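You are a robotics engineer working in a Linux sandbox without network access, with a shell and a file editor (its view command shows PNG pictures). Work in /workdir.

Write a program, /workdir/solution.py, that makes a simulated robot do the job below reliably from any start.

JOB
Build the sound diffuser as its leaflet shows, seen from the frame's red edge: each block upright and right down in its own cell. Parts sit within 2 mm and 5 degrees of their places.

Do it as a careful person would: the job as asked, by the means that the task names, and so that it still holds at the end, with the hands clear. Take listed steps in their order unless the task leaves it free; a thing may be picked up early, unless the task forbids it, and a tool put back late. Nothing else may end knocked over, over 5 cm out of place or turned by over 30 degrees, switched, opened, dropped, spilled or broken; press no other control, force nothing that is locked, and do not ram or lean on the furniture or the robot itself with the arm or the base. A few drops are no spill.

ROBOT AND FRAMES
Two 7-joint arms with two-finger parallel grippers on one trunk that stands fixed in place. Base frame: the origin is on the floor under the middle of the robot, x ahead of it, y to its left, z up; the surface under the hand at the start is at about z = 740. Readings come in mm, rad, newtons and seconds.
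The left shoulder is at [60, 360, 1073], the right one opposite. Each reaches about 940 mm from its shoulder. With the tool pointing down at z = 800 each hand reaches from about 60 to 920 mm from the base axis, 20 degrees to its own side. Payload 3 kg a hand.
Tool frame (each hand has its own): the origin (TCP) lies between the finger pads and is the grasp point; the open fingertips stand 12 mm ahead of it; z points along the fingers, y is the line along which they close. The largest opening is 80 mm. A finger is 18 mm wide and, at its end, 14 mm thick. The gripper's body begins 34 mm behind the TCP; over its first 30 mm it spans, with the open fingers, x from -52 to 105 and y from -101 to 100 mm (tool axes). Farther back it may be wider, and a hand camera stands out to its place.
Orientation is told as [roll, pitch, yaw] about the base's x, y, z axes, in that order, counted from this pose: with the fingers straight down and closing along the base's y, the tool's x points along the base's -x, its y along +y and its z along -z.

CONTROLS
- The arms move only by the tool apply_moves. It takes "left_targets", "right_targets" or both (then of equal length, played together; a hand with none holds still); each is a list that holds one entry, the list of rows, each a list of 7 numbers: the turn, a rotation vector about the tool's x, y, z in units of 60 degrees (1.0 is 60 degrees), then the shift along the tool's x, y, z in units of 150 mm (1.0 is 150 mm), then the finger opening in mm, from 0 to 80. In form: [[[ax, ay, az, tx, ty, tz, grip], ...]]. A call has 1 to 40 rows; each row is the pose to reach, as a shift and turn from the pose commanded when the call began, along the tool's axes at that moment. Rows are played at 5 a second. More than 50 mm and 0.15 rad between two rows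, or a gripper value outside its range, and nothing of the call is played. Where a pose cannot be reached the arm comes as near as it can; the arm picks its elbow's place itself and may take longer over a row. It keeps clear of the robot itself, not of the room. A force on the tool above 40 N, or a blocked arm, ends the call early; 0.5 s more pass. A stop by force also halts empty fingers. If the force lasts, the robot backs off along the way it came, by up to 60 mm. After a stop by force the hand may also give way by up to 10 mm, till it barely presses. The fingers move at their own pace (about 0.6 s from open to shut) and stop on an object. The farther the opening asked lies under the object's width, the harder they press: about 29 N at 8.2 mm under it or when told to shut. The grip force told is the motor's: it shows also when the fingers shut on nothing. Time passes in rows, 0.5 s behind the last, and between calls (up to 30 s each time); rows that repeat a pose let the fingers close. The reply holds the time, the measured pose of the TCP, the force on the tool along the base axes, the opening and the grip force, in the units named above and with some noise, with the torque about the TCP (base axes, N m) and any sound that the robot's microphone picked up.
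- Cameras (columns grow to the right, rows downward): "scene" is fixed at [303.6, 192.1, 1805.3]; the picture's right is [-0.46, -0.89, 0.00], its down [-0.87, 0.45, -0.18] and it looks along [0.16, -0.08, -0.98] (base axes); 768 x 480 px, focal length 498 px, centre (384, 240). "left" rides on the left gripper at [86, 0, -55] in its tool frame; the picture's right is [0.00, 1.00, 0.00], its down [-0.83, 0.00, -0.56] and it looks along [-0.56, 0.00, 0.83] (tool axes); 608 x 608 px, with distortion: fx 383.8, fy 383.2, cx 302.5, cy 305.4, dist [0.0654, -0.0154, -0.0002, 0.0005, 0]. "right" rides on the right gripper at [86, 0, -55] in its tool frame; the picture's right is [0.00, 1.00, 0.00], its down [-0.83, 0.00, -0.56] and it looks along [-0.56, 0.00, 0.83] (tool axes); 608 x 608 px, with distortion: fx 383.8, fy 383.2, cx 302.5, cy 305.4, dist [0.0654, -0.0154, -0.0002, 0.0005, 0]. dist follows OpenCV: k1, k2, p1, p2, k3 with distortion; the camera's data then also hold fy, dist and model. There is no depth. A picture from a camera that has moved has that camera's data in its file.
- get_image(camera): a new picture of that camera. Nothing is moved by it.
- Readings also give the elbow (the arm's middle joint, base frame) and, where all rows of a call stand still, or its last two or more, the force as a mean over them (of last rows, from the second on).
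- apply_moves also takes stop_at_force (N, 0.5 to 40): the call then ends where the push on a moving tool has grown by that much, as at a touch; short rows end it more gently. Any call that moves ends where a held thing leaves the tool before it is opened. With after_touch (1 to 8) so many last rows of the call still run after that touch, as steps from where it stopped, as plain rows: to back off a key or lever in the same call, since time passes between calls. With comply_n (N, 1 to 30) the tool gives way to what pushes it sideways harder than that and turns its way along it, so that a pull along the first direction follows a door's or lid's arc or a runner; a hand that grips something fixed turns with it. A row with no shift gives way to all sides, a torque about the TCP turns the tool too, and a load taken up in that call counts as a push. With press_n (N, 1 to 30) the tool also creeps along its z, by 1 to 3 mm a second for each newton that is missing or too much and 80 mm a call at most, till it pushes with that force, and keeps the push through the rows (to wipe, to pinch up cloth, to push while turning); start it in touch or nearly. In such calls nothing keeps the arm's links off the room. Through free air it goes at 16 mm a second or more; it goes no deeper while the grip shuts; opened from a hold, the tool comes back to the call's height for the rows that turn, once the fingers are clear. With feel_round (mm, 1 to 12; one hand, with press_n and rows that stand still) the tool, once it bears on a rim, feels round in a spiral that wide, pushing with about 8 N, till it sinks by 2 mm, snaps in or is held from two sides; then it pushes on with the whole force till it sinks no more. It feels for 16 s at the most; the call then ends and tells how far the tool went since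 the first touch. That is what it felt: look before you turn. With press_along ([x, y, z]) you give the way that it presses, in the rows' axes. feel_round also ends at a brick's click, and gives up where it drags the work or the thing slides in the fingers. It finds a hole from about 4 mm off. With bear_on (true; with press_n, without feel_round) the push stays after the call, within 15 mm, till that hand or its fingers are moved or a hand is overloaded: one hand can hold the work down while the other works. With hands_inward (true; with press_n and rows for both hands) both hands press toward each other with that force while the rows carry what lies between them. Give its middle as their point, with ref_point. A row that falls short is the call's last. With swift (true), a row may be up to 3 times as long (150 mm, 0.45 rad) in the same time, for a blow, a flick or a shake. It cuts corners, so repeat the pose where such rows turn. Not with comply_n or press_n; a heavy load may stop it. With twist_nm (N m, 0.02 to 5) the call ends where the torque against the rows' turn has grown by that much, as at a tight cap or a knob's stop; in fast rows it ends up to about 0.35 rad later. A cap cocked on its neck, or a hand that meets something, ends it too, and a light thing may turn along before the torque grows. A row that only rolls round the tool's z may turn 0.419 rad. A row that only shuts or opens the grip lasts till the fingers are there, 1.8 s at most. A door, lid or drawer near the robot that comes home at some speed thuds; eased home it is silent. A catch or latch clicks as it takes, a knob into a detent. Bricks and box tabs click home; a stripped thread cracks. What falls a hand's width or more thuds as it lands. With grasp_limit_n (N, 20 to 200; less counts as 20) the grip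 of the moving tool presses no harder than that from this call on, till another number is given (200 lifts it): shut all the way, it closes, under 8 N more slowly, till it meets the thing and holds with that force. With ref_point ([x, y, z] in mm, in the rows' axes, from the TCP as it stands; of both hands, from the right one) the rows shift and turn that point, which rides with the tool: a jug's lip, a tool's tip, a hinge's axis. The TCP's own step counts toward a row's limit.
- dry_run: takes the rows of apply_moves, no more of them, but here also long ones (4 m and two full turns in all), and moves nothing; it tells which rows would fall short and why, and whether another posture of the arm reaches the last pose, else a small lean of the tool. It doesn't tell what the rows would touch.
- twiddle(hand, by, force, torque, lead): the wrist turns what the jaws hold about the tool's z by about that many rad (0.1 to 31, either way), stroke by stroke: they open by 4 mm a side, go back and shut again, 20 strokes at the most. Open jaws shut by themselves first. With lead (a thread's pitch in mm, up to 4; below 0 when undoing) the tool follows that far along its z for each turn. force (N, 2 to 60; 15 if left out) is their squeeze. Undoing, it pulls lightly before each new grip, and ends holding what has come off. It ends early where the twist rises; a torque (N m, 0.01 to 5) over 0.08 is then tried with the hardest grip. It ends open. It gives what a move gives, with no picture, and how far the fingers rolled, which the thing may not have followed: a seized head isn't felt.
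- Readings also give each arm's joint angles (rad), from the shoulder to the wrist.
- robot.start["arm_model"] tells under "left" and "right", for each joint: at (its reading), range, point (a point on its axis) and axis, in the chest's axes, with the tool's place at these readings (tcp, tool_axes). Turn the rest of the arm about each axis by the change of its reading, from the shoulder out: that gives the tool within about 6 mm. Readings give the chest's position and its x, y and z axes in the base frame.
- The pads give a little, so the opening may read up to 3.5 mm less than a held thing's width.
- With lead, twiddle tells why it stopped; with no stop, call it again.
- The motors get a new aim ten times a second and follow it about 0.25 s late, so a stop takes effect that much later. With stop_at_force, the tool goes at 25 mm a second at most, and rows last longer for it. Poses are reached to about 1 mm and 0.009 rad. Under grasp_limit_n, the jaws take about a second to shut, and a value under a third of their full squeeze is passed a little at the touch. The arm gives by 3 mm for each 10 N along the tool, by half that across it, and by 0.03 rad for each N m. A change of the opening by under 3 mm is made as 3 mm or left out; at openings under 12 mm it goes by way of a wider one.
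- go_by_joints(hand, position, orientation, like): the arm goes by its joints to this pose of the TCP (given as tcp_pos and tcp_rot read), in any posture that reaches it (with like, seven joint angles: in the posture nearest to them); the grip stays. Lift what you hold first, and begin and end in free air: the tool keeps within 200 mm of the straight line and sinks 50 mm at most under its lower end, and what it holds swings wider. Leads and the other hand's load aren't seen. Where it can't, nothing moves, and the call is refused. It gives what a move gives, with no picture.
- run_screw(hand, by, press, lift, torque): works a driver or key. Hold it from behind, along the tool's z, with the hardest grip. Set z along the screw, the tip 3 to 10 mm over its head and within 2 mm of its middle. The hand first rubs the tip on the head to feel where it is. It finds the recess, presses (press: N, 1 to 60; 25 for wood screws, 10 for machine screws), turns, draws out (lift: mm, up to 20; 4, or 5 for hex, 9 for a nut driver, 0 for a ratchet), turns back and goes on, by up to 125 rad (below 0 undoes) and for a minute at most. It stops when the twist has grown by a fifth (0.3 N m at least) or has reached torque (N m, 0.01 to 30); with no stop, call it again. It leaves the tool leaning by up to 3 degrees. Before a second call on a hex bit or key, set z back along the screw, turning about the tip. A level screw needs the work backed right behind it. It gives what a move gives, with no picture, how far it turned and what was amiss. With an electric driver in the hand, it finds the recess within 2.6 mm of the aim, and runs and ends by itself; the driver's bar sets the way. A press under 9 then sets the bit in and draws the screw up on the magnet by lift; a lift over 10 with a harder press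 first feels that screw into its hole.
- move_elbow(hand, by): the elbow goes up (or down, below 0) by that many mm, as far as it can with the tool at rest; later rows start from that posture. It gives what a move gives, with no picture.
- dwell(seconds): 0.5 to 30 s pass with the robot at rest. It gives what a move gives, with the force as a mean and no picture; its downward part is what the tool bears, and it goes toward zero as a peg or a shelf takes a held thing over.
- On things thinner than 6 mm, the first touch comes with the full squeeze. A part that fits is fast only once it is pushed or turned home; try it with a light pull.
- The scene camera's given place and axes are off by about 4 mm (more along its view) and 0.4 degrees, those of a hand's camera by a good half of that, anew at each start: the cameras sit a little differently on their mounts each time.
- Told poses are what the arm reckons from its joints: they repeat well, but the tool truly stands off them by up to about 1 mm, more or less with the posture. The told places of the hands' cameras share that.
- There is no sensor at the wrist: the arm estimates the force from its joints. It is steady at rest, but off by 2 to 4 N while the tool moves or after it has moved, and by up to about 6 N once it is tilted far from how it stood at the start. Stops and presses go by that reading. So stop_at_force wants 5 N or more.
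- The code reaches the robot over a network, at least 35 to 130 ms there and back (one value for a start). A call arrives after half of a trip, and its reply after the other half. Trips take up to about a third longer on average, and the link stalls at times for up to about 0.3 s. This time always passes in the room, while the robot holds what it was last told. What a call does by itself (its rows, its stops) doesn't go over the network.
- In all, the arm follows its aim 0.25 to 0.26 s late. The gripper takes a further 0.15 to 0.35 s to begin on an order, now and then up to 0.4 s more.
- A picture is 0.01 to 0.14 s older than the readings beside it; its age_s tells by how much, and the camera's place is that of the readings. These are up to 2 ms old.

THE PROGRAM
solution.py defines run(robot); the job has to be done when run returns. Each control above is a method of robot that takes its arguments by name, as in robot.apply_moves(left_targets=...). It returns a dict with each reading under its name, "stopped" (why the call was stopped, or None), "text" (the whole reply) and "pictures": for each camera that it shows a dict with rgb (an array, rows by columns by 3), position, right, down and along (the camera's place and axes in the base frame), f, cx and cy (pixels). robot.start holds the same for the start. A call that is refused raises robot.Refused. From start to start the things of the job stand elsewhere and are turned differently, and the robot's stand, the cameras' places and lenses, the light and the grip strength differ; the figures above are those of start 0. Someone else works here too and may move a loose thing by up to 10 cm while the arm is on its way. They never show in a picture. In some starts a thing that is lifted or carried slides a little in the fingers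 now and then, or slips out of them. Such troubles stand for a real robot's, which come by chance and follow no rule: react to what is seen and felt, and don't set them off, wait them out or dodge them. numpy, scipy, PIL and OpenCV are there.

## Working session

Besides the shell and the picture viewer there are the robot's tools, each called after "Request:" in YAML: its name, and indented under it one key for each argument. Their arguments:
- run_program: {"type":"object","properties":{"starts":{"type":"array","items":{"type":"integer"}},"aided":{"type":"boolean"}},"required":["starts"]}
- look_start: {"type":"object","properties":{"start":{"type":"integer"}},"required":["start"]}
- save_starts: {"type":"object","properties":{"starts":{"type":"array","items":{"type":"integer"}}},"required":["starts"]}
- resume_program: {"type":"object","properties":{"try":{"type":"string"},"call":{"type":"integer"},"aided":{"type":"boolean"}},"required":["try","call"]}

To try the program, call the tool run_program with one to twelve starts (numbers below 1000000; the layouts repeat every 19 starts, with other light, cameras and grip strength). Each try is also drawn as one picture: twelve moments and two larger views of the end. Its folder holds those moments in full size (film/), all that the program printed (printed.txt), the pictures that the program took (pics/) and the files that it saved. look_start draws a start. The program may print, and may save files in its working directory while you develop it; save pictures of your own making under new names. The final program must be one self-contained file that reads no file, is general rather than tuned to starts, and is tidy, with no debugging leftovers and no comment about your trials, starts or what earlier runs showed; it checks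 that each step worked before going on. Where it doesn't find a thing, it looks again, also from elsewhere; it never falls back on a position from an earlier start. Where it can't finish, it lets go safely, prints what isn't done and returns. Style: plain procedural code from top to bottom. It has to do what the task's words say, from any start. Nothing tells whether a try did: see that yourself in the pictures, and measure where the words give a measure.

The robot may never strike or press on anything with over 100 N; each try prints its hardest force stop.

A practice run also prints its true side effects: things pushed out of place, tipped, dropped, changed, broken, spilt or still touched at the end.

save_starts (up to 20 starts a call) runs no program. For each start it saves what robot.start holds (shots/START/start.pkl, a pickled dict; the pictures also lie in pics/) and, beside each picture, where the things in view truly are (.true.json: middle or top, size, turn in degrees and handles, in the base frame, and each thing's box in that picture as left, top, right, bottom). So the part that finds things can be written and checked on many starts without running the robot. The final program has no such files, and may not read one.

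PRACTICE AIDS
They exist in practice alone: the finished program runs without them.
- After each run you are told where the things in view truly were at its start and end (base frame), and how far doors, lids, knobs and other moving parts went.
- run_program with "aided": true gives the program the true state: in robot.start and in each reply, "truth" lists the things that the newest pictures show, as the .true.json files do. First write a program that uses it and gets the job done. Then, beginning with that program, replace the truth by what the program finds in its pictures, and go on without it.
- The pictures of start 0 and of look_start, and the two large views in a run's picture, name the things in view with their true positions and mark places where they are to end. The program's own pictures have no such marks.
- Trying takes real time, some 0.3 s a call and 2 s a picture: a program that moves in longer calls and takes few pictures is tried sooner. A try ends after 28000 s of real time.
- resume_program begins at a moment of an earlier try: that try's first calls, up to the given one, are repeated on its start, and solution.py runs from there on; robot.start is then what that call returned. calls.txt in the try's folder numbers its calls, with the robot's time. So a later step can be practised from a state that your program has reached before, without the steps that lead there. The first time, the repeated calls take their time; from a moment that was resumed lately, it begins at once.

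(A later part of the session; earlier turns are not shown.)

```bash
cd /workdir; ls; ls runs | tail -20; wc -l src/*.py; cat runs/018_start12/log.txt | cut -c1-200 | tail -80
```

```text
dev
pics
runs
shots
solution.py
src
start0
tmp
014_start8
015_start0
016_start0
016_start10
016_start11
016_start3
016_start7
016_start9
017_start0
017_start19
017_start2
017_start3
017_start7
017_start9
018_start0
018_start12
018_start13
018_start14
018_start15
018_start7
  363 src/a_base.py
   89 src/b_frame.py
  163 src/c_blocks.py
   55 src/d_leaflet.py
  251 src/e_scene.py
  127 src/f_plan.py
  162 src/g_act.py
   44 src/h_run.py
 1254 total
 122.3 p30    frame 0.9 [0.1 0.1 0.3] (0, 0)
 123.8 p30      line up [0.4 0.4 0. ]
 126.3 p30  move ended right stopped in row 9 (right hand): the force on the tool changed by as much as  [ 0.2 -0.1  9. ] 0.13
 126.3 p30    down [ 0.2 -0.1  0. ] [-0.4, -1.9, 1.3]
 128.6 p31    look white [665.6 -59.4 777.9] yaw 90 lean 0 sh 0.94  [-0.  -0.3  0. ]
 128.6 p31  TRANSFER right white [459.3 196.2 768.9] yaw 18 lean 0 sh 0.83  grasp [ 0.  0. 16.] yaw 18 tilt 0 to (2, 4) 0
 131.8 p32    look white [458.3 196.1 768.9] yaw 18 lean 0 sh 0.92  [-1. -0.  0.]
 137.5 p33    look white [458.7 195.8 768.9] yaw 18 lean 0 sh 0.86  [ 0.4 -0.3  0. ]
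 139.3 p33    grip 37.2 22.5 [-0.2  0.2  0.2]
 144.7 p33  move ended right stopped in row 25 (right hand): the held thing left the tool; the commanded [-0.1  0.1 -0.2] 0.27
 163.6 p39    seated white (1, 3) 0.87085044 0.91
 163.6 p39    seated white (0, 2) 0.799812 0.96
 175.9 p40    sides [40.4 36.5 39.4] 1
 175.9 p40    above white [385.6 209.8 766.1] yaw 1 lean 83 sh 0.43  [ 1.7 -1.1  0.5]
 175.9 p40  survey 6 {'white': 1, 'orange': 0, 'blue': 0, 'brown': 0}
 201.3 p48    seated white (1, 3) 0.9111126 0.9
 201.3 p48    seated white (0, 2) 0.8578218 0.9
 226.0 p49    sides [38.1 39.1 33.8] 2
 226.0 p49    above white [377.  330.3 763.3] yaw 86 lean 87 sh 0.47  [-3.5 -0.1 -0. ]
 227.3 p50    sides [39.9 36.1 38.9] 1
 227.3 p50    above white [376.9 333.8 760.8] yaw 86 lean 85 sh 0.48  [-2.5 -0.6 -0.6]
 227.3 p50  survey 14 {'white': 1, 'orange': 0, 'blue': 0, 'brown': 0}
 251.9 p58    seated white (1, 3) 0.9107474 0.87
 251.9 p58    seated white (0, 2) 0.8449236 0.89
 275.9 p59    sides [36.8 37.8 36. ] 2
 275.9 p59    above white [706.4 -17.8 790.9] yaw 9 lean 58 sh 0.97  [ 0.3  0.  -0. ]
 275.9 p59    found white [706.4 -17.8 790.9] yaw 9 lean 58 sh 0.90  True
 275.9 p59  survey 22 {'white': 0, 'orange': 0, 'blue': 0, 'brown': 0}
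 275.9 p59  TRANSFER right white [ 485.6 -277.6  768.9] yaw 90 lean 0 sh 0.90  grasp [ 0.  0. 16.] yaw 0 tilt 0 to (array([475.6, -62.8, 768.9]), 0) 0
 279.1 p60    look white [ 485.4 -277.7  768.9] yaw 90 lean 0 sh 0.98  [-0.2 -0.1  0. ]
 284.8 p61    look white [ 485.7 -278.   768.9] yaw 90 lean 0 sh 0.90  [ 0.3 -0.3  0. ]
 286.6 p61    grip 37.5 21.6 [-0.2 -0.4 -0.5]
 290.6 p62    hold 0.95  1.0 0 0 [-0.1 -0.1 -0. ] [-0.   0.2  0. ]
 293.4 p63    hold 0.95  1.0 0 0 [ 0.1  0.1 -0. ] [-0.   0.2  0. ]
 295.4 p63  move ended right stopped in row 6 (right hand): the force on the tool changed by as much as  [0.3 0.1 9. ] 0.13
 295.4 p63    down [0.2 0.2 0. ] [-0.9, -0.6, 2.6]
 298.2 p64    look white [475.6 -62.6 768.9] yaw 90 lean 0 sh 1.00  [-0.1  0.2  0. ]
 298.2 p64  TRANSFER right white [475.6 -62.6 768.9] yaw 90 lean 0 sh 1.00  grasp [ 0.  0. 16.] yaw 0 tilt 30 to (2, 0) 90
 300.7 p65    look white [475.9 -62.7 768.9] yaw 90 lean 0 sh 0.86  [ 0.3 -0.2  0. ]
 306.5 p66    look white [475.9 -62.7 768.9] yaw 0 lean 0 sh 0.98  [-0.  0.  0.]
 308.3 p66    grip 37.5 21.9 [ 0.3  0.6 -0.6]
 312.7 p67    hold 1.0  1.0 0 0 [ 0.2 -0.1  0.1] [ 0.  -0.3 -0. ]
 315.4 p68    hold 0.9  0.91 0 0 [-0.1  0.  -0. ] [-0.  0. -0.]
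 315.4 p68    frame 0.88 [0.5 0.9 0.4] (0, 0)
 316.9 p68      line up [0.4 0.4 0. ]
 319.4 p68  move ended right stopped in row 9 (right hand): the force on the tool changed by as much as  [0.2 0.  8.8] 0.16
 319.4 p68    down [ 0.2  0.  -0.2] [1.9, -0.8, 3.0]
 321.7 p69    look white [ 708.1 -184.6  777.9] yaw 89 lean 0 sh 0.83  [0.5 1.4 0. ]
 325.9 p69  TRANSFER left brown [710.5 117.5 810.9] yaw 3 lean 0 sh 0.97  grasp [ 0.  0. 49.] yaw 3 tilt 0 to (array([475.6, -62.8, 810.9]), 0) 0
 330.3 p70    look brown [710.1 118.  810.9] yaw 3 lean 0 sh 0.94  [-0.3  0.5  0. ]
 333.0 p71    look brown [710.6 118.  810.9] yaw 3 lean 0 sh 0.97  [ 0.4 -0.1  0. ]
 334.9 p71    grip 37.8 21.8 [-0.1 -0.6  0.6]
 337.0 p71  move ended left stopped in row 8 (left hand): the held thing left the tool; the commanded p [206.9 159.5   0.5] 2.92
 353.6 p77    seated white (1, 3) 0.87556404 0.92
 353.6 p77    seated white (0, 2) 0.8111433 0.96
 353.6 p77    seated white (2, 0) 0.89000636 0.76
 353.6 p77    found brown [708.3 117.2 810.9] yaw 3 lean 0 sh 0.96  False
 353.6 p77  survey 6 {'white': 0, 'orange': 0, 'blue': 0, 'brown': 0}
 358.2 p77  TRANSFER left brown [708.3 117.2 810.9] yaw 3 lean 0 sh 0.96  grasp [ 0.  0. 49.] yaw 3 tilt 0 to (array([475.6, -62.8, 810.9]), 0) 0
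 362.4 p78    look brown [708.2 117.6 810.9] yaw 3 lean 0 sh 0.95  [-0.1  0.3 -0. ]
 365.1 p79    look brown [708.4 117.8 810.9] yaw 3 lean 0 sh 0.88  [ 0.1  0.2 -0. ]
 366.9 p79    grip 37.8 22.0 [ 0.1  0.2 -0.2]
 372.1 p80    hold 1.0  1.0 0 0 [0.2 0.1 0. ] [ 0.3 -0.2  0. ]
 375.8 p81    hold 0.97  0.96 0 0 [-0.  -0.1  0. ] [0.2 0.1 0. ]
 377.7 p81  move ended left stopped in row 6 (left hand): the force on the tool changed by as much as w [ 0.3 -0.8  8.7] 0.17
 377.7 p81    down [ 0.2 -0.8 -0.3] [1.2, 2.0, 2.5]
 380.1 p82    look brown [475.6 -63.3 810.9] yaw 90 lean 0 sh 0.96  [-0.  -0.5 -0. ]
 380.1 p82  TRANSFER left blue [635.3 117.4 796.9] yaw 0 lean 0 sh 0.93  grasp [ 0.  0. 35.] yaw 0 tilt 0 to (array([ 475.3, -187.8,  796.9]), 0) 0
 382.9 p83    look blue [635.3 118.  796.9] yaw 90 lean 0 sh 0.94  [ 0.1  0.6 -0. ]
 386.8 p84    look blue [635.2 118.  796.9] yaw 0 lean 0 sh 0.99  [-0.1 -0.1 -0. ]
 388.6 p84    grip 37.8 21.7 [-0.3  0.3 -0.3]
 394.6 p85    hold 0.98  0.98 0 0 [-0.1  0.3  0. ] [ 0.2  0.1 -0. ]
 398.7 p86    hold 1.0  1.0 0 0 [ 0.1 -0.   0. ] [ 0.   0.1 -0. ]
 400.7 p86  move ended left stopped in row 7 (left hand): the force on the tool changed by as much as w [-0.2 -0.1  8.9] 0.38
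 400.7 p86    down [-0.1 -0.1 -0.1] [2.4, 1.6, 1.2]
 402.9 p87    look blue [ 474.9 -187.5  796.9] yaw 0 lean 0 sh 0.99  [-0.5  0.3 -0. ]
 420.5 p93    seated white (1, 3) 0.82143456 0.92
 420.5 p93    seated white (0, 2) 0.771403 0.97
 420.5 p93    seated white (2, 0) 0.89025044 0.83
 420.5 p93  survey 6 {'white': 0, 'orange': 0, 'blue': 0, 'brown': 0}
```

```bash
cd /workdir; cat src/a_base.py
```

```text
"""Builds the sound diffuser: reads the leaflet's plan and sets each block into its cell.

Lengths are in mm. A pose is a 4 x 4 matrix in the base frame. A block's own z is its long axis.
The frame's own x points away from its red edge, and its origin is the middle of its top.
"""
import itertools

import cv2
import numpy as np
from scipy.spatial.transform import Rotation

# The parts. The colours stand in the order of the leaflet's steps.
HEIGHT = {"white": 36.0, "orange": 64.0, "blue": 92.0, "brown": 120.0}
SIDE, BEVEL = 38.0, 2.0
ROWS, COLUMNS = 3, 6
PITCH, DIVIDER, RIM, CELL_DEPTH = 42.25, 3.0, 10.0, 13.0
FRAME_HALF = np.array([ROWS, COLUMNS]) * PITCH / 2 - DIVIDER / 2 + RIM
CELLS = list(itertools.product(range(ROWS), range(COLUMNS)))
TABLE_Z, MAT_THICKNESS, FRAME_HEIGHT = 740.0, 10.0, 22.0

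# The robot.
HANDS = {"right": -1, "left": 1}
TOOL_DOWN = np.diag([-1.0, 1.0, -1.0])
WRIST_BACK, WRIST_OFFSET, FULL_STRETCH = 207.0, 88.0, 700.0
OPEN, AJAR, SHUT = 80.0, 48.0, 0.0
TOUCH, CARRY_GAP = 8.0, 22.0
PLUMB = 23.0
SURE = 0.7
UP = np.array([0.0, 0.0, 1.0])
SEARCH_OFFSETS = [(0, 0), (0, 0), (-1.1, 0), (1.1, 0), (0, 1.1), (0, -1.1), (-1.4, 1.4), (-1.4, -1.4), (1.4, 1.4), (1.4, -1.4),
                  (-2.3, 0), (2.3, 0)]


# ---------------------------------------------------------------- geometry

def pose(position=(0, 0, 0), rotation=np.eye(3)):
    matrix = np.eye(4)
    matrix[:3, :3], matrix[:3, 3] = rotation, position
    return matrix


def turn(axes, degrees):
    return Rotation.from_euler(axes, degrees, degrees=True).as_matrix()


def nudge(step):
    """The pose for a shift step[:3] and a rotation vector step[3:]."""
    return pose(step[:3], cv2.Rodrigues(np.array(step[3:], float))[0])


def shifted(matrix, offset):
    return pose(matrix[:3, 3] + offset, matrix[:3, :3])


def apply(matrix, points):
    return np.asarray(points) @ matrix[:3, :3].T + matrix[:3, 3]


def unit(vectors):
    return vectors / (np.linalg.norm(vectors, axis=-1, keepdims=True) + 1e-12)


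def angle_between(first, second):
    return np.degrees(Rotation.from_matrix(first[:3, :3].T @ second[:3, :3]).magnitude())


def heading(vectors):
    return np.degrees(np.arctan2(vectors[..., 1], vectors[..., 0]))


def distance(first, second):
    return np.linalg.norm(first[..., :3, 3] - second[..., :3, 3], axis=-1)


def lowest(box):
    return box[0][2, 3] - np.abs(box[0][2, :3]) @ box[1]


def highest(box):
    return box[0][2, 3] + np.abs(box[0][2, :3]) @ box[1]


def box_between(matrix, low, high):
    """A box, as its pose and half size, from two corners in the axes of matrix."""
    return matrix @ pose(np.add(low, high) / 2), np.abs(np.subtract(high, low)) / 2


def clearance(boxes, others):
    """The least gap between the two groups of boxes, taken along separating axes; below 0 they overlap."""
    if not others:
        return np.inf
    (poses, halves), (other_poses, other_halves) = (map(np.array, zip(*group)) for group in (boxes, others))
    relative = np.linalg.inv(poses)[:, None] @ other_poses
    theirs = relative[..., :3, :3].swapaxes(-1, -2)
    own = np.broadcast_to(np.eye(3), theirs.shape)
    crossed = np.cross(own[..., None, :], theirs[..., None, :, :]).reshape(len(boxes), -1, 9, 3)
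    axes = unit(np.concatenate([own, theirs, crossed + 1e-6], -2))
    gaps = (np.abs(axes @ relative[..., :3, 3:]) - np.abs(axes) @ halves[:, None, :, None]
            - np.abs(axes @ relative[..., :3, :3]) @ other_halves[:, :, None])
    return gaps.max(-2).min()


def cell_middle(cell):
    return np.array([(cell[0] - (ROWS - 1) / 2) * PITCH, (cell[1] - (COLUMNS - 1) / 2) * PITCH, 0.0])


def solve(residuals, x, robust_count, scale):
    """One Gauss-Newton step from x; the first robust_count residuals count less where they lie far out."""
    error = residuals(x)
    jacobian = np.stack([(residuals(x + 1e-4 * e) - error) / 1e-4 for e in np.eye(len(x))], 1)
    weight, step = np.ones(len(error)), np.zeros(len(x))
    for widening in (4, 2, 1, 1, 1):
        left = (error + jacobian @ step)[:robust_count]
        weight[:robust_count] = 1 / (1 + (left / (widening * scale)) ** 2)
        step = -np.linalg.solve(jacobian.T @ (jacobian * weight[:, None]), jacobian.T @ (weight * error))
    return x + step


# ---------------------------------------------------------------- moving

def tool_pose(job, hand):
    """The tool's pose as read, corrected so that both arms have the frame at the same place."""
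    reading = job["reading"]
    rotation = Rotation.from_euler("xyz", reading[hand + "_tcp_rot"]).as_matrix() @ TOOL_DOWN
    return job["correction"][hand] @ pose(reading[hand + "_tcp_pos"], rotation)


def stretch(job, hand, tools):
    """How far the wrist has to be from the shoulder for these poses of the tool."""
    axis = tools[..., :3, 2]
    reach = tools[..., :3, 3] - WRIST_BACK * axis - job["shoulder"][hand]
    return np.hypot(np.linalg.norm(np.cross(reach, axis), axis=-1) - WRIST_OFFSET, (reach * axis).sum(-1))


def yaw_of(tools):
    return (heading(tools[..., :3, 1]) + 90) % 360 - 180


def finger_boxes(tool, opening):
    """Each finger as three boxes that grow thicker from its tip to its root."""
    return [box_between(tool, (-x, side * (opening / 2 + inner), back), (x, side * (opening / 2 + outer), front))
            for side in (-1, 1)
            for x, inner, outer, back, front in ((9, 0, 14, -8, 12), (10, 0, 19, -14, -8), (10.5, 3, 27, -46, -14))]


def body_boxes(tool):
    """The gripper's body, the camera and the wrist."""
    parts = (((-52, -101, -110), (52, 101, -34)), ((52, -30, -110), (110, 30, -34)), ((-60, -60, -260), (60, 60, -110)))
    return [box_between(tool, low, high) for low, high in parts]


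def way_up(tool):
    """The steepest direction in which the fingers slide along the faces of what is between them."""
    return unit(UP - tool[2, 1] * tool[:3, 1])


def hand_and_load(tool, opening, load):
    """All boxes that move with the tool; those of the load are given in the tool's axes."""
    return finger_boxes(tool, opening) + body_boxes(tool) + [(tool @ box, half) for box, half in load]


def raised(tool, load, level):
    """The tool's pose, lifted till nothing of the hand and its load is under the level."""
    bottom = min(map(lowest, hand_and_load(tool, OPEN, load)))
    return shifted(tool, way_up(tool) * max(level - bottom, 0) / max(way_up(tool)[2], 0.5))


def free_level(job):
    """A level above all blocks, wherever they may stand."""
    return max([TABLE_Z + MAT_THICKNESS + max(HEIGHT.values())] + list(map(highest, other_boxes(job, job["held"])))) + CARRY_GAP


def route(job, start, goal, load):
    """Waypoints that rise from start and end above goal. The empty hand goes high, a load only as high as it must."""
    top = free_level(job)
    for level in [*np.arange(TABLE_Z + MAT_THICKNESS + CARRY_GAP + 5, top, 10.0), top] if load else [top]:
        first, last = raised(start, load, level), raised(goal, load, level)
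        middle = pose((first[:3, 3] + last[:3, 3]) / 2, turn("z", (yaw_of(last) - yaw_of(first)) / 2) @ first[:3, :3])
        way = [first, raised(middle, load, level), last]
        if level == top or all(clearance(hand_and_load(tool, AJAR, load), other_boxes(job, job["held"]) + job["ground"]) > CARRY_GAP
                               for tool in [first] + steps_through(first, way[1:], 25.0)):
            return way


def row_for(relative, grip):
    return [*map(float, Rotation.from_matrix(relative[:3, :3]).as_rotvec() / (np.pi / 3)),
            *map(float, relative[:3, 3] / 150), float(grip)]


def steps_through(start, goals, step):
    """Poses that lead from start through the goals along straight lines, in steps that a row can take."""
    steps = []
    for last, goal in zip([start] + goals, goals):
        shift = goal[:3, 3] - last[:3, 3]
        swing = Rotation.from_matrix(goal[:3, :3] @ last[:3, :3].T).as_rotvec()
        count = int(np.ceil(max(np.linalg.norm(shift) / step, np.linalg.norm(swing) / 0.13) - 1e-3))
        steps += [pose(last[:3, 3] + k / count * shift, Rotation.from_rotvec(k / count * swing).as_matrix() @ last[:3, :3])
                  for k in range(1, count + 1)]
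    return steps + goals[-1:]


def move(job, hand, goals, step=40.0, **options):
    """Moves the tool through the goals. Tells whether it arrived without a stop."""
    steps = steps_through(job["aim"][hand], goals, step)
    for first in range(0, len(steps), 40):
        part = steps[first:first + 40]
        rows = [row_for(np.linalg.inv(job["aim"][hand]) @ goal, job["grip"][hand]) for goal in part]
        job["reading"] = job["robot"].apply_moves(**{hand + "_targets": [rows]}, **options)
        tool = tool_pose(job, hand)
        if job["reading"]["stopped"] or distance(tool, part[-1]) > 5 or angle_between(tool, part[-1]) > 2:
            log(job, "move ended", hand, (job["reading"]["stopped"] or "")[:75], tool[:3, 3] - part[-1][:3, 3], angle_between(tool, part[-1]))  #DBG
            job["aim"][hand] = tool
            return False
        job["aim"][hand] = part[-1]
    return True


def set_grip(job, hand, opening):
    job["grip"][hand] = opening
    job["reading"] = job["robot"].apply_moves(**{hand + "_targets": [[row_for(np.eye(4), opening)]]})


def park(job, hand):
    rest = pose([330, HANDS[hand] * 580, 1090], TOOL_DOWN)
    if distance(job["aim"][hand], rest) > 30:
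        move(job, hand, route(job, job["aim"][hand], rest, []))


def make_room_for(job, hand):
    for other in HANDS:
        if other != hand:
            park(job, other)


def travel(job, hand, goal, load):
    """Takes the hand and its load over the blocks to above the goal. Tells whether it arrived."""
    make_room_for(job, hand)
    return move(job, hand, route(job, job["aim"][hand], goal, load), 20.0 if load else 40.0)


# ---------------------------------------------------------------- pictures

def camera_pose(picture):
    return pose(picture["position"], np.c_[picture["right"], picture["down"], picture["along"]])


def make_view(picture, tool, mount, opening, cast):
    rgb = cv2.GaussianBlur(picture["rgb"].astype(np.float32), (0, 0), 0.7)
    return {"tool": tool, "camera": tool @ mount, "opening": opening,
            "rgb": rgb, "log": np.log(rgb + 12) - np.float32(cast), "level": cv2.GaussianBlur(rgb, (0, 0), 4) + 12,
            "focal": np.array([picture["f"], picture.get("fy", picture["f"])]), "centre": np.array([picture["cx"], picture["cy"]]),
            "distortion": np.array(picture.get("dist", np.zeros(5)), float)}


def take_view(job, hand):
    picture = job["robot"].get_image(camera=hand)["pictures"][hand]
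    keep_picture(job, hand, picture)  #DBG
    return make_view(picture, tool_pose(job, hand), job["mount"][hand], job["reading"][hand + "_grip_width"], job["cast"][hand])


def outlook(job, hand, target, away, pitch, yaw):
    """The tool's pose for a view of the target from that far away. At the pitch PLUMB the view is from straight above."""
    rotation = turn("yz", [pitch, yaw]) @ TOOL_DOWN
    return pose(target - rotation @ (job["mount"][hand][:3, 3] + away * turn("y", -PLUMB) @ UP), rotation)


def look_at(job, hand, *aspect):
    """Takes a view from an outlook, with the hand drawn in to the arm's reach."""
    tool = outlook(job, hand, *aspect)
    while stretch(job, hand, tool) > FULL_STRETCH - 20:
        tool = shifted(tool, 10 * unit(job["shoulder"][hand] - tool[:3, 3]))
    job["hand"], job["grip"][hand] = hand, OPEN
    travel(job, hand, tool, [])
    return take_view(job, hand)


def project(view, points, camera=None):
    camera = view["camera"] if camera is None else camera
    local = (points - camera[:3, 3]) @ camera[:3, :3]
    depth = np.maximum(local[..., 2], 1.0)
    x, y = np.clip(local[..., 0] / depth, -1.5, 1.5), np.clip(local[..., 1] / depth, -1.5, 1.5)
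    k1, k2, p1, p2, k3 = view["distortion"]
    r2 = x * x + y * y
    gain = 1 + r2 * (k1 + r2 * (k2 + r2 * k3))
    return view["centre"] + view["focal"] * np.stack([x * gain + 2 * p1 * x * y + p2 * (r2 + 2 * x * x),
                                                      y * gain + 2 * p2 * x * y + p1 * (r2 + 2 * y * y)], -1)


def sample(image, pixels):
    """The image's values at an array of (column, row) places; zero outside."""
    flat = np.asarray(pixels, np.float32).reshape(-1, 2)
    padded = np.pad(flat, ((0, 1024 - len(flat) % 1024), (0, 0))).reshape(-1, 1024, 2)
    values = cv2.remap(image, padded, None, cv2.INTER_LINEAR)
    return values.reshape(-1, *image.shape[2:])[:len(flat)].reshape(pixels.shape[:-1] + image.shape[2:])


def plane_grid(low, high, z, step):
    x, y = np.meshgrid(np.arange(low[0], high[0], step), np.arange(low[1], high[1], step), indexing="ij")
    return np.stack([x, y, np.full_like(x, z)], -1)


def hidden(view, points, boxes, margin=1.5):
    """Which points lie outside the picture, or behind the fingers or one of the boxes."""
    pixels = project(view, points)
    unseen = ((pixels < 4) | (pixels > np.array(view["rgb"].shape[1::-1]) - 5)).any(-1)
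    fingers = [(box, half + 2.5) for box, half in finger_boxes(view["tool"], view["opening"])]
    for box, half in fingers + list(boxes):
        inverse = np.linalg.inv(box)
        eye = apply(inverse, view["camera"][:3, 3])
        ray = apply(inverse, points) - eye + 1e-9
        first, second = (-half - margin - eye) / ray, (half + margin - eye) / ray
        enter, leave = np.minimum(first, second).max(-1), np.maximum(first, second).min(-1)
        unseen |= (enter < leave) & (enter < 1) & (leave > 0)
    return unseen


def find_edges(view, points, along, reach, outward=None):
    """Looks across each model edge for the picture's edge: its pixel, its normal and its strength.

    With outward given, only edges that grow darker that way count.
    """
    pixels = project(view, points)
    tangent = unit(project(view, points + along) - pixels)
    normal = tangent[:, ::-1] * [-1, 1]
    if outward is not None:
        normal *= np.sign(((project(view, points + outward) - pixels) * normal).sum(1))[:, None]
    offsets = np.arange(-reach - 1, reach + 1.1, 0.5)
    line = pixels[:, None] + offsets[None, :, None] * normal[:, None]
    profile = sum(sample(view["rgb"], line + k * tangent[:, None]) for k in (-3, -1.5, 0, 1.5, 3)) / 5
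    slope = (profile[:, :-4] - profile[:, 4:]) / (sample(view["level"], line[:, 2:-2]) + 1)
    contrast = np.sqrt((slope ** 2).mean(-1)) if outward is None else slope[..., 0]
    before, middle, after = contrast[:, :-2], contrast[:, 1:-1], contrast[:, 2:]
    peaks = np.where((middle >= before) & (middle > after), middle, 0)
    nearness = 1 / (1 + (offsets[3:-3] / reach) ** 2)
    best = np.arange(len(points)), (np.minimum(peaks, 0.1 + 0.3 * peaks) * nearness).argmax(1)
    vertex = 0.25 * (before[best] - after[best]) / np.minimum(before[best] - 2 * middle[best] + after[best], -1e-6)
    return pixels + (offsets[3:-3][best[1]] + np.clip(vertex, -0.5, 0.5))[:, None] * normal, normal, peaks[best]


def fit_edges(views, start, match, spread, reaches):
    """Fits a thing's pose to the edges that match(view, pose, reach) finds, looking less far each time.

    spread tells how far it may shift and turn along its own axes; several views may be a pixel or two off
    against each other. Gives the pose and the share of edges that fit.
    """
    spread = np.r_[spread, [0.5 if len(views) > 1 else 0.001] * (2 * len(views))]
    x = np.zeros(len(spread))

    def offset_views(x):
        return [{**view, "centre": view["centre"] + offset} for view, offset in zip(views, x[6:].reshape(-1, 2))]

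    def residuals(x):
        placed = start @ nudge(x[:6])
        return np.concatenate([((project(view, apply(placed, own)) - pixels) * normals).sum(1)
                               for view, (own, pixels, normals, _) in zip(offset_views(x), matches)] + [x / spread])

    for reach in reaches:
        matches = [match(view, start @ nudge(x[:6]), reach) for view in offset_views(x)]
        count = sum(len(found[0]) for found in matches)
        x = solve(residuals, x, count, max(0.4, reach / 5))
    tolerance = 0.45 + 110 / min([distance(view["camera"], start) for view in views] + [400])
    share = (np.abs(residuals(x)[:count]) < tolerance).sum() / max(sum(found[3] for found in matches), 20)
    return start @ nudge(x[:6]), share
```

```bash
cd /workdir; cat src/e_scene.py src/f_plan.py
```

```text
# ---------------------------------------------------------------- getting to know the table

def calibrate_hand(job, hand, frame):
    """Looks at the frame from close by and calibrates the hand's camera on it. Gives the frame's pose, or None."""
    side = HANDS[hand]
    views = [look_at(job, hand, apply(frame, [0, side * y, 0]), away, pitch, -side * yaw)
             for y, away, pitch, yaw in ((20, 250, 20, 0), (40, 230, 5, 50), (20, 250, 8, -25), (30, 240, -8, 10))]
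    frame, mount, share = calibrate(views, frame, job["mount"][hand])
    log(job, "calibrated", hand, frame[:3, 3], Rotation.from_matrix(frame[:3, :3]).as_rotvec(degrees=True), share)  #DBG
    if share < 0.6:
        return None
    job["mount"][hand] = mount
    job["cast"][hand] = job["cast"][hand] + colour_cast([{**view, "camera": view["tool"] @ mount} for view in views], frame)
    return frame


def find_frame(job):
    """Looks for the frame from one place after another and measures it with each hand. Tells whether that worked."""
    for hand, x, y in (("right", 560, -110), ("left", 560, 110), ("right", 680, -200), ("right", 450, -150),
                       ("right", 560, -350), ("left", 600, 330), ("right", 600, -30)):
        rough = spot_frame(look_at(job, hand, np.array([x, y, TABLE_Z + 30]), 380, 12, 0))
        frames = [None] if rough is None else [calibrate_hand(job, each, rough) for each in HANDS]
        if all(frame is not None for frame in frames):
            job["frame"] = pose((frames[0][:3, 3] + frames[1][:3, 3]) / 2, turn("z", heading(frames[0][:3, 0] + frames[1][:3, 0])))
            for each, frame in zip(HANDS, frames):
                job["correction"][each] = job["frame"] @ np.linalg.inv(frame)
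                job["aim"][each] = job["correction"][each] @ job["aim"][each]
            return True
    return False


def read_leaflet(job):
    """Reads the plan till two views from different places agree. Notes the plan and where the leaflet stands."""
    readings = []
    for pitch, y in itertools.product((0, 10, -8), (-110, -30, -190, 50, 130, 220)):
        hand = "left" if apply(job["frame"], [0, y, 0])[1] > 30 else "right"
        reading = plan_in_view(look_at(job, hand, apply(job["frame"], [130, y, 10]), 290, pitch, 0))
        log(job, "leaflet", hand, y, pitch, reading and "".join(reading[0][cell][:2] for cell in CELLS))  #DBG
        if reading is None:
            continue
        for earlier in readings:
            if earlier[0] == reading[0] and np.linalg.norm(earlier[1] - reading[1]) > 55:
                job["plan"] = reading[0]
                job["fixtures"].append(leaflet_box(earlier, reading))
                return True
        readings.append(reading)
    return False


def measure_mat(job, views):
    """The mat's front edge and its two sides in the frame's axes: how far its colour runs on from the frame."""
    grid = plane_grid((-400, -500), (-FRAME_HALF[0] - 10, 501), -FRAME_HEIGHT, 4.0)
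    points = apply(job["frame"], grid)
    logs = np.array([np.where(hidden(view, points, [])[..., None], np.nan, sample(view["log"], project(view, points))) for view in views])
    hues = logs - logs.mean(-1, keepdims=True)
    middle = grid.shape[1] // 2
    mat_hue = np.nanmedian(hues[:, -12:, middle - 25:middle + 25].reshape(-1, 3), 0)
    is_mat = (np.linalg.norm(hues - mat_hue, axis=-1) < 0.15).any(0)
    depth = np.cumprod(is_mat[::-1, middle - 30:middle + 30].mean(1) > 0.4).sum()
    across = is_mat[-max(depth, 1):].mean(0) > 0.3
    right, left = np.cumprod(across[middle::-1]).sum(), np.cumprod(across[middle:]).sum()
    return grid[-1, 0, 0] + 2 - 4 * depth, 2.0 - 4 * right, 4 * left - 2.0


def note_fixtures(job, views):
    """Notes the table, the mat and the frame as boxes, and keeps the hands off what lies beside the mat."""
    frame = job["frame"]
    front, right, left = job["mat"] = measure_mat(job, views)
    table, mat = -FRAME_HEIGHT - MAT_THICKNESS, -FRAME_HEIGHT
    job["ground"] = [box_between(frame, (-900, -900, table - 100), (900, 900, table)),
                     box_between(frame, (front, right, table), (FRAME_HALF[0] + 30, left, mat)),
                     box_between(frame, (*-FRAME_HALF, mat), (*FRAME_HALF, 0))]
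    job["fixtures"] += [box_between(frame, (front - 10, edge + side * 30, table), (300, side * 900, table + 50))
                        for edge, side in ((right, -1), (left, 1))]
    log(job, "mat", job["mat"])  #DBG


def cell_pose(frame, cell, colour):
    return frame @ pose(cell_middle(cell) + (HEIGHT[colour] / 2 - CELL_DEPTH) * UP)


def cell_of(job, block):
    """The cell in which the block stands upright and right down, or None."""
    for cell in CELLS:
        if distance(block["pose"], cell_pose(job["frame"], cell, block["colour"])) < 4 and lean(block["pose"]) < 4:
            return cell
    return None


def is_built_in(job, block):
    return job["plan"].get(cell_of(job, block)) == block["colour"]


def open_cells(job):
    built = [cell_of(job, block) for block in job["blocks"] if is_built_in(job, block)]
    return [cell for cell in CELLS if cell not in built]


def other_boxes(job, block):
    return [box_of(other) for other in job["blocks"] if other is not block]


def hiding_boxes(job, block):
    """What may hide a part of the block: the other blocks and the frame."""
    return other_boxes(job, block) + job["ground"][2:]


def missing(job, colour):
    return list(job["plan"].values()).count(colour) - sum(block["colour"] == colour for block in job["blocks"])


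def forget(job, block):
    job["blocks"] = [other for other in job["blocks"] if other is not block]


def settled(job, matrix, colour):
    """The pose with a face flat on the table, the mat or the frame, or None if the block doesn't rest that way."""
    axis = np.abs(matrix[2, :3]).argmax()
    up = matrix[:3, axis] * np.sign(matrix[2, axis])
    levels = job["frame"][2, 3] - np.array([0, CELL_DEPTH, FRAME_HEIGHT, FRAME_HEIGHT + MAT_THICKNESS])
    offsets = levels + half_size(colour)[axis] - matrix[2, 3]
    offset = offsets[np.abs(offsets).argmin()]
    if up[2] < np.cos(np.radians(4)) or abs(offset) > 3:
        return None
    return pose(matrix[:3, 3] + offset * UP, Rotation.from_rotvec(np.cross(up, UP)).as_matrix() @ matrix[:3, :3])


def refit(job, block, views, reaches=(6, 4, 2.5, 2)):
    """The block as the views have it, with its "share" of fitting edges, less what it lacks of its colour.

    A block that rests flat is kept flat.
    """
    colour, others = block["colour"], hiding_boxes(job, block)
    start, spread = settled(job, block["pose"], colour), [4, 4, 4, 0.15, 0.15, 0.15]
    if start is None:
        start = block["pose"]
    else:
        vertical = np.abs(start[2, :3]) > 0.7
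        spread = np.r_[np.where(vertical, 0.05, 5), np.where(vertical, 0.2, 0.001)]
    matrix, share = fit_box(views, start, half_size(colour), others, spread, reaches)
    seen = {"colour": colour, "pose": matrix}
    return {**seen, "share": share - max(0.6 - (colour_share(views, seen, others) or 0), 0)}


def is_near_cube(block):
    return abs(HEIGHT[block["colour"]] - SIDE) < 5


def look_from_above(job, block):
    """Looks straight down on a block to confirm it, and to see which way up a near cube is. Tells whether it is there."""
    def awkwardness(choice):
        hand, *aspect = choice
        tool = outlook(job, hand, *aspect)
        is_clear = clearance(hand_and_load(tool, OPEN, []), job["fixtures"]) > 20
        return not is_clear, min(strain(job, hand, tool), 100) + 2 * (hand != job["hand"]) + aspect[1] / 20

    view = look_at(job, *min(itertools.product(HANDS, [block["pose"][:3, 3]], (220, 300, 380), [PLUMB], (0, -50, 50, -100, 100)), key=awkwardness))
    seen = refit(job, block, [view])
    if is_near_cube(block):
        axis = short_axis(view, *box_of(seen), hiding_boxes(job, block))
        axis, sides = axis  #DBG
        log(job, "  sides", sides, axis)  #DBG
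        seen = refit(job, {**block, "pose": seen["pose"] @ pose(rotation=np.roll(np.eye(3), 2 - axis, 1))}, [view])
    log(job, "  above", show(seen), seen["pose"][:3, 3] - block["pose"][:3, 3])  #DBG
    if seen["share"] > 0.55 and is_near_cube(block):
        block["pose"] = seen["pose"]
    return seen["share"] > 0.55


def is_possible(job, block):
    """Whether the block rests on something without being inside it. It may dip into the frame if it leans or is in a cell."""
    *floors, frame = job["ground"]
    to_solids, to_frame = clearance([box_of(block)], floors + other_boxes(job, block)), clearance([box_of(block)], [frame])
    in_cell = any(distance(block["pose"], cell_pose(job["frame"], cell, block["colour"])) < 4 for cell in CELLS)
    may_dip = in_cell or settled(job, block["pose"], block["colour"]) is None
    return to_solids > -3 and to_frame > -3 - CELL_DEPTH * may_dip and min(to_solids, to_frame) < 4


def new_blocks(job, views, hull, low, colour, any_stance):
    """Fitted guesses for blocks of this colour: upright ones, and with any_stance also lying and tilted ones."""
    half, others, count = half_size(colour), hiding_boxes(job, None), missing(job, colour) + (7 if any_stance else 3)
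    floors = job["frame"][2, 3] - np.array([FRAME_HEIGHT, FRAME_HEIGHT + MAT_THICKNESS, 0, CELL_DEPTH])
    upright = [turn("z", yaw) for yaw in np.arange(0, 90, 7.5)]
    if any_stance:
        lying = [turn("yz", [90, yaw]) for yaw in np.arange(0, 180, 7.5)]
        tilted = [turn("zyz", [spin, tilt, yaw]) for tilt in range(15, 91, 15) for spin in range(0, 90, 15)
                  for yaw in np.arange(0, 360, 15 / np.sin(np.radians(tilt)))]
        guesses = (hull_guesses(hull, low, colour, upright, floors + half[2], count)
                   + hull_guesses(hull, low, colour, lying, floors[:3] + half[0], count)
                   + hull_guesses(hull, low, colour, tilted, None, count))
        guesses += [snap_to_edges(views, guess, half, others) for guess in guesses]
        guesses += [cell_pose(job["frame"], cell, colour) for cell in open_cells(job)]
        spread = [5, 5, 5, 0.2, 0.2, 0.2]
    else:
        guesses = [guess for floor in floors[:2] for guess in hull_guesses(hull, low, colour, upright, [floor + half[2]], count)]
        spread = [5, 5, 0.5, 0.01, 0.01, 0.2]
    fitted = [fit_box(views, guess, half, others, spread, (8, 6, 4, 2.5))[0] for guess in guesses]
    return [refit(job, {"colour": colour, "pose": matrix}, views, (3, 2)) for matrix in fitted]


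def update_blocks(job, views):
    """Drops the blocks that are no longer where they were, and adds those that the views show anew."""
    for block in list(job["blocks"]):
        if is_built_in(job, block):
            share = colour_share(views, block, hiding_boxes(job, block))
            log(job, "  seated", block["colour"], cell_of(job, block), share, refit(job, block, views)["share"])  #DBG
            if share is not None and share < 0.4:
                log(job, "  seated block gone", show(block), share)  #DBG
                forget(job, block)
            continue
        block.update(refit(job, block, views))
        if block["share"] < 0.6:
            forget(job, block)
    low, high = job["frame"][:3, 3] + [-330, -440, -30], job["frame"][:3, 3] + [170, 440, 150]
    refuted = []
    for any_stance, least_share in ((False, SURE), (False, 0.6), (True, 0.55)):
        colours = [colour for colour in HEIGHT if missing(job, colour) > 0]
        if not colours:
            break
        hull = colour_hull(views, low, high, other_boxes(job, None))
        found = [block for colour in colours for block in new_blocks(job, views, hull, low, colour, any_stance)]
        for block in sorted(found, key=lambda block: (is_near_cube(block), -block["share"])):
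            if (block["share"] < least_share or missing(job, block["colour"]) <= 0 or not is_possible(job, block)
                    or any(distance(block["pose"], place) < 5 and angle_between(block["pose"], place) < 10 for place in refuted)):
                continue
            if (block["share"] >= SURE and not is_near_cube(block)) or look_from_above(job, block):
                job["blocks"].append(block)
                log(job, "  found", show(block), any_stance)  #DBG
            else:
                refuted.append(block["pose"])


def survey(job):
    """Looks over the table from both sides, and again from other places while a block is missing."""
    views = []
    for outlooks in (((-120, 90, 400, 18, 0), (-150, 220, 400, 23, 0), (-20, 290, 400, 12, 0)),
                     ((-200, 60, 300, 25, 30), (-180, 280, 300, 5, -30), (20, 200, 300, 25, 20), (10, 40, 280, 25, 0)),
                     ((-110, 170, 280, 25, -20), (-240, 320, 330, 20, 20), (60, 320, 330, 25, -20), (70, 90, 330, 10, 30))):
        for hand in sorted(HANDS, key=lambda hand: hand != job["hand"]):
            side = HANDS[hand]
            views += [look_at(job, hand, apply(job["frame"], [x, side * y, -FRAME_HEIGHT]), away, pitch, -side * yaw)
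                      for x, y, away, pitch, yaw in outlooks]
        if not job["ground"]:
            note_fixtures(job, views)
        keep_state(job, "survey", len(views))  #DBG
        update_blocks(job, views)
        log(job, "survey", len(views), {colour: missing(job, colour) for colour in HEIGHT})  #DBG
        if len(job["blocks"]) == len(CELLS):
            break


# ---------------------------------------------------------------- choosing what to move, and how

def grasps_for(colour):
    """Poses of the tool in a block's own axes, and what speaks against each."""
    top = HEIGHT[colour] / 2
    holds = ([(tilt, depth, 0) for tilt in (0, -8, 8, -15, 15, -30, 30) for depth in (11, 7, 2)]
             + [(tilt, depth, np.sign(tilt) * 6) for tilt in (-45, 45, -60, 60) for depth in (14, 8)]
             + [(tilt, 5, np.sign(tilt) * 12) for tilt in (-60, 60)]
             + [(tilt, top, np.sign(tilt) * 7) for tilt in (-75, 75, -90, 90)])
    grasps = [(pose(rotation=turn("xz", [end, side])) @ pose([offset, 0, top - depth], turn("y", tilt) @ TOOL_DOWN),
               max(11 - depth, 0) ** 2 / 10) for tilt, depth, offset in holds for end in (0, 180) for side in range(0, 360, 90)]
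    return [np.array(column) for column in zip(*grasps)]


def strain(job, hand, tools):
    """How awkward each pose of the tool is for the arm; infinite where it is out of the question."""
    side = HANDS[hand]
    stretches = np.array([stretch(job, hand, pose(height * UP) @ tools) for height in (0, 70, 140)])
    longest, shortest = stretches.max(0), stretches.min(0)
    yaw, tilt = yaw_of(tools), np.degrees(np.arccos(np.clip(-tools[..., 2, 2], -1, 1)))
    twist = side * (heading(tools[..., :3, 3] - job["shoulder"][hand]) - yaw)
    cost = np.abs(yaw) / 50 + tilt / 6 + np.maximum(longest - 640, 0) / 10 + np.maximum(230 - shortest, 0) / 5
    for failed in job["failed"]:
        cost = cost + 15 * (distance(tools, failed) < 12) * (np.abs(tools - failed)[..., :3, :3].max((-1, -2)) < 0.15)
    possible = ((tilt < 65) & (np.abs(tools[..., 2, 1]) < 0.6) & (twist > -105) & (twist < 150) & (np.abs(yaw) < 150)
                & (longest < FULL_STRETCH) & (shortest > 205) & (side * tools[..., 1, 3] > -360))
    return np.where(possible, cost, np.inf)


def has_room(job, block, place, grasp, margin=2.0):
    """Whether the hand gets down to the block at that place and up again, and the block past the other blocks."""
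    tool, box, others = place @ grasp, (place, half_size(block["colour"])), other_boxes(job, block)
    lifts = [pose(height * way_up(tool)) for height in (0, 15, 35, 70, 120)]
    fixtures = [fixture for fixture in job["fixtures"] if clearance([box], [fixture]) > -15]
    fingers = [part for lift in lifts for part in finger_boxes(lift @ tool, AJAR)]
    body = [part for lift in lifts for part in body_boxes(lift @ tool)]
    return (clearance(fingers + body, others + [box] + job["ground"]) > margin and clearance(body, fixtures) > margin
            and clearance([(lift @ place, box[1]) for lift in lifts], others) > -1.5)


def is_in_reach(job, hand, block, grasp, goal):
    """Asks the robot whether the arm can follow the whole way from where it is, by the block, to the goal."""
    make_room_for(job, hand)
    start, take, leave = job["aim"][hand], block["pose"] @ grasp, goal @ grasp
    way = route(job, start, take, []) + [take] + route(job, take, leave, []) + [leave]
    reply = job["robot"].dry_run(**{hand + "_targets": [[row_for(np.linalg.inv(start) @ tool, AJAR) for tool in way]]})
    if "short" in reply["text"]: log(job, "dry run", hand, take[:3, 3], leave[:3, 3], reply["text"][:200])  #DBG
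    return "fall short" not in reply["text"]


def transfers_for(job, wishes):
    """The ways to bring a block to one of its goals, easiest first, from wishes of (block, goals, their costs)."""
    options = []
    for (block, goals, goal_costs), hand in itertools.product(wishes, HANDS):
        grasps, grasp_costs = grasps_for(block["colour"])
        taking = grasp_costs + strain(job, hand, block["pose"] @ grasps) + (hand != job["hand"])
        for k in np.flatnonzero(np.isfinite(taking)):
            costs = taking[k] + goal_costs + strain(job, hand, goals @ grasps[k])
            options += [(costs[n], hand, block, k, grasps[k], goals[n]) for n in np.argsort(costs)[:25] if np.isfinite(costs[n])]
    can_take = {}
    for _, hand, block, k, grasp, goal in sorted(options, key=lambda option: option[0]):
        if (id(block), k) not in can_take:
            can_take[id(block), k] = has_room(job, block, block["pose"], grasp)
        if can_take[id(block), k] and has_room(job, block, goal, grasp):
            yield hand, block, grasp, goal


def best_transfer(job, wishes):
    """The easiest transfer that the arm can follow, as (hand, block, grasp, goal); or None."""
    return next((transfer for transfer in itertools.islice(transfers_for(job, wishes), 60) if is_in_reach(job, *transfer)), None)


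def into_cells(job, colour):
    """Wishes for the loose blocks of a colour. Blocks and cells pair up from right to left, which suits the arms."""
    blocks = sorted((block for block in job["blocks"] if block["colour"] == colour and not is_built_in(job, block)),
                    key=lambda block: block["pose"][1, 3])
    seats = sorted((cell_pose(job["frame"], cell, colour) for cell in open_cells(job) if job["plan"][cell] == colour),
                   key=lambda seat: seat[1, 3])
    turns = [pose(rotation=turn("xz", [end, side])) for end in (0, 180) for side in range(0, 360, 90)]
    goals, ranks = np.array([seat @ each for seat in seats for each in turns]), np.repeat(range(len(seats)), len(turns))
    return [(block, goals, 4.0 * np.abs(ranks - rank)) for rank, block in enumerate(blocks)]


def onto_mat(job, block):
    """The wish to have a block on a roomy spot of the mat that both hands reach, upright if that can be."""
    front, right, left = job["mat"]
    spots = apply(job["frame"], plane_grid((front + 40, right + 60), (-FRAME_HALF[0] - 50, left - 60), -FRAME_HEIGHT, 25.0).reshape(-1, 3))
    tools = np.array([pose(spot + 100 * UP, TOOL_DOWN) for spot in spots])
    room = np.min([np.linalg.norm((spots - box[:3, 3])[:, :2], axis=1) for box, _ in other_boxes(job, block)], 0)
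    reach = np.max([stretch(job, hand, tools) for hand in HANDS], 0)
    costs = (np.maximum(150 - room, 0) + np.maximum(reach - 560, 0)) / 8
    half = half_size(block["colour"])
    stances = job["frame"][:3, :3] @ Rotation.create_group("O").as_matrix()
    goals = [(pose(spots[k] + (np.abs(stance[2]) @ half) * UP, stance), costs[k] + (abs(stance[2, 2]) < 0.5) * (40 + 5 * abs(stance[0, 2])))
             for k in np.argsort(costs)[:15] for stance in stances]
    return (block, *(np.array(column) for column in zip(*goals)))


def clears_the_way(job, colour, transfer):
    """Whether a block of this colour could go into its cell after this transfer."""
    _, moved, _, goal = transfer
    after = {**job, "blocks": [{**block, "pose": goal} if block is moved else block for block in job["blocks"]]}
    return next(transfers_for(after, into_cells(after, colour)), None) is not None


def next_transfer(job, colour):
    """A block of this colour into its cell; failing that, it or a block in its way onto a free spot of the mat."""
    wishes = into_cells(job, colour)
    transfer = best_transfer(job, wishes)
    if transfer or not wishes:
        return transfer
    wanted = np.concatenate([np.array([block["pose"] for block, _, _ in wishes]), wishes[0][1]])

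    def nearness(block):
        return np.linalg.norm((wanted[:, :3, 3] - block["pose"][:3, 3])[:, :2], axis=1).min()

    candidates = []
    for block in sorted(job["blocks"], key=nearness):
        transfer = nearness(block) < 160 and not is_built_in(job, block) and best_transfer(job, [onto_mat(job, block)])
        if transfer and clears_the_way(job, colour, transfer):
            return transfer
        if transfer and block.get("times moved", 0) < (1 if lean(block["pose"]) < 4 else 3):
            candidates.append(transfer)
    # No single move is enough: first what has fallen, then the nearest block of another colour.
    return min(candidates, key=lambda each: (lean(each[1]["pose"]) < 4, each[1]["colour"] == colour), default=None)
```

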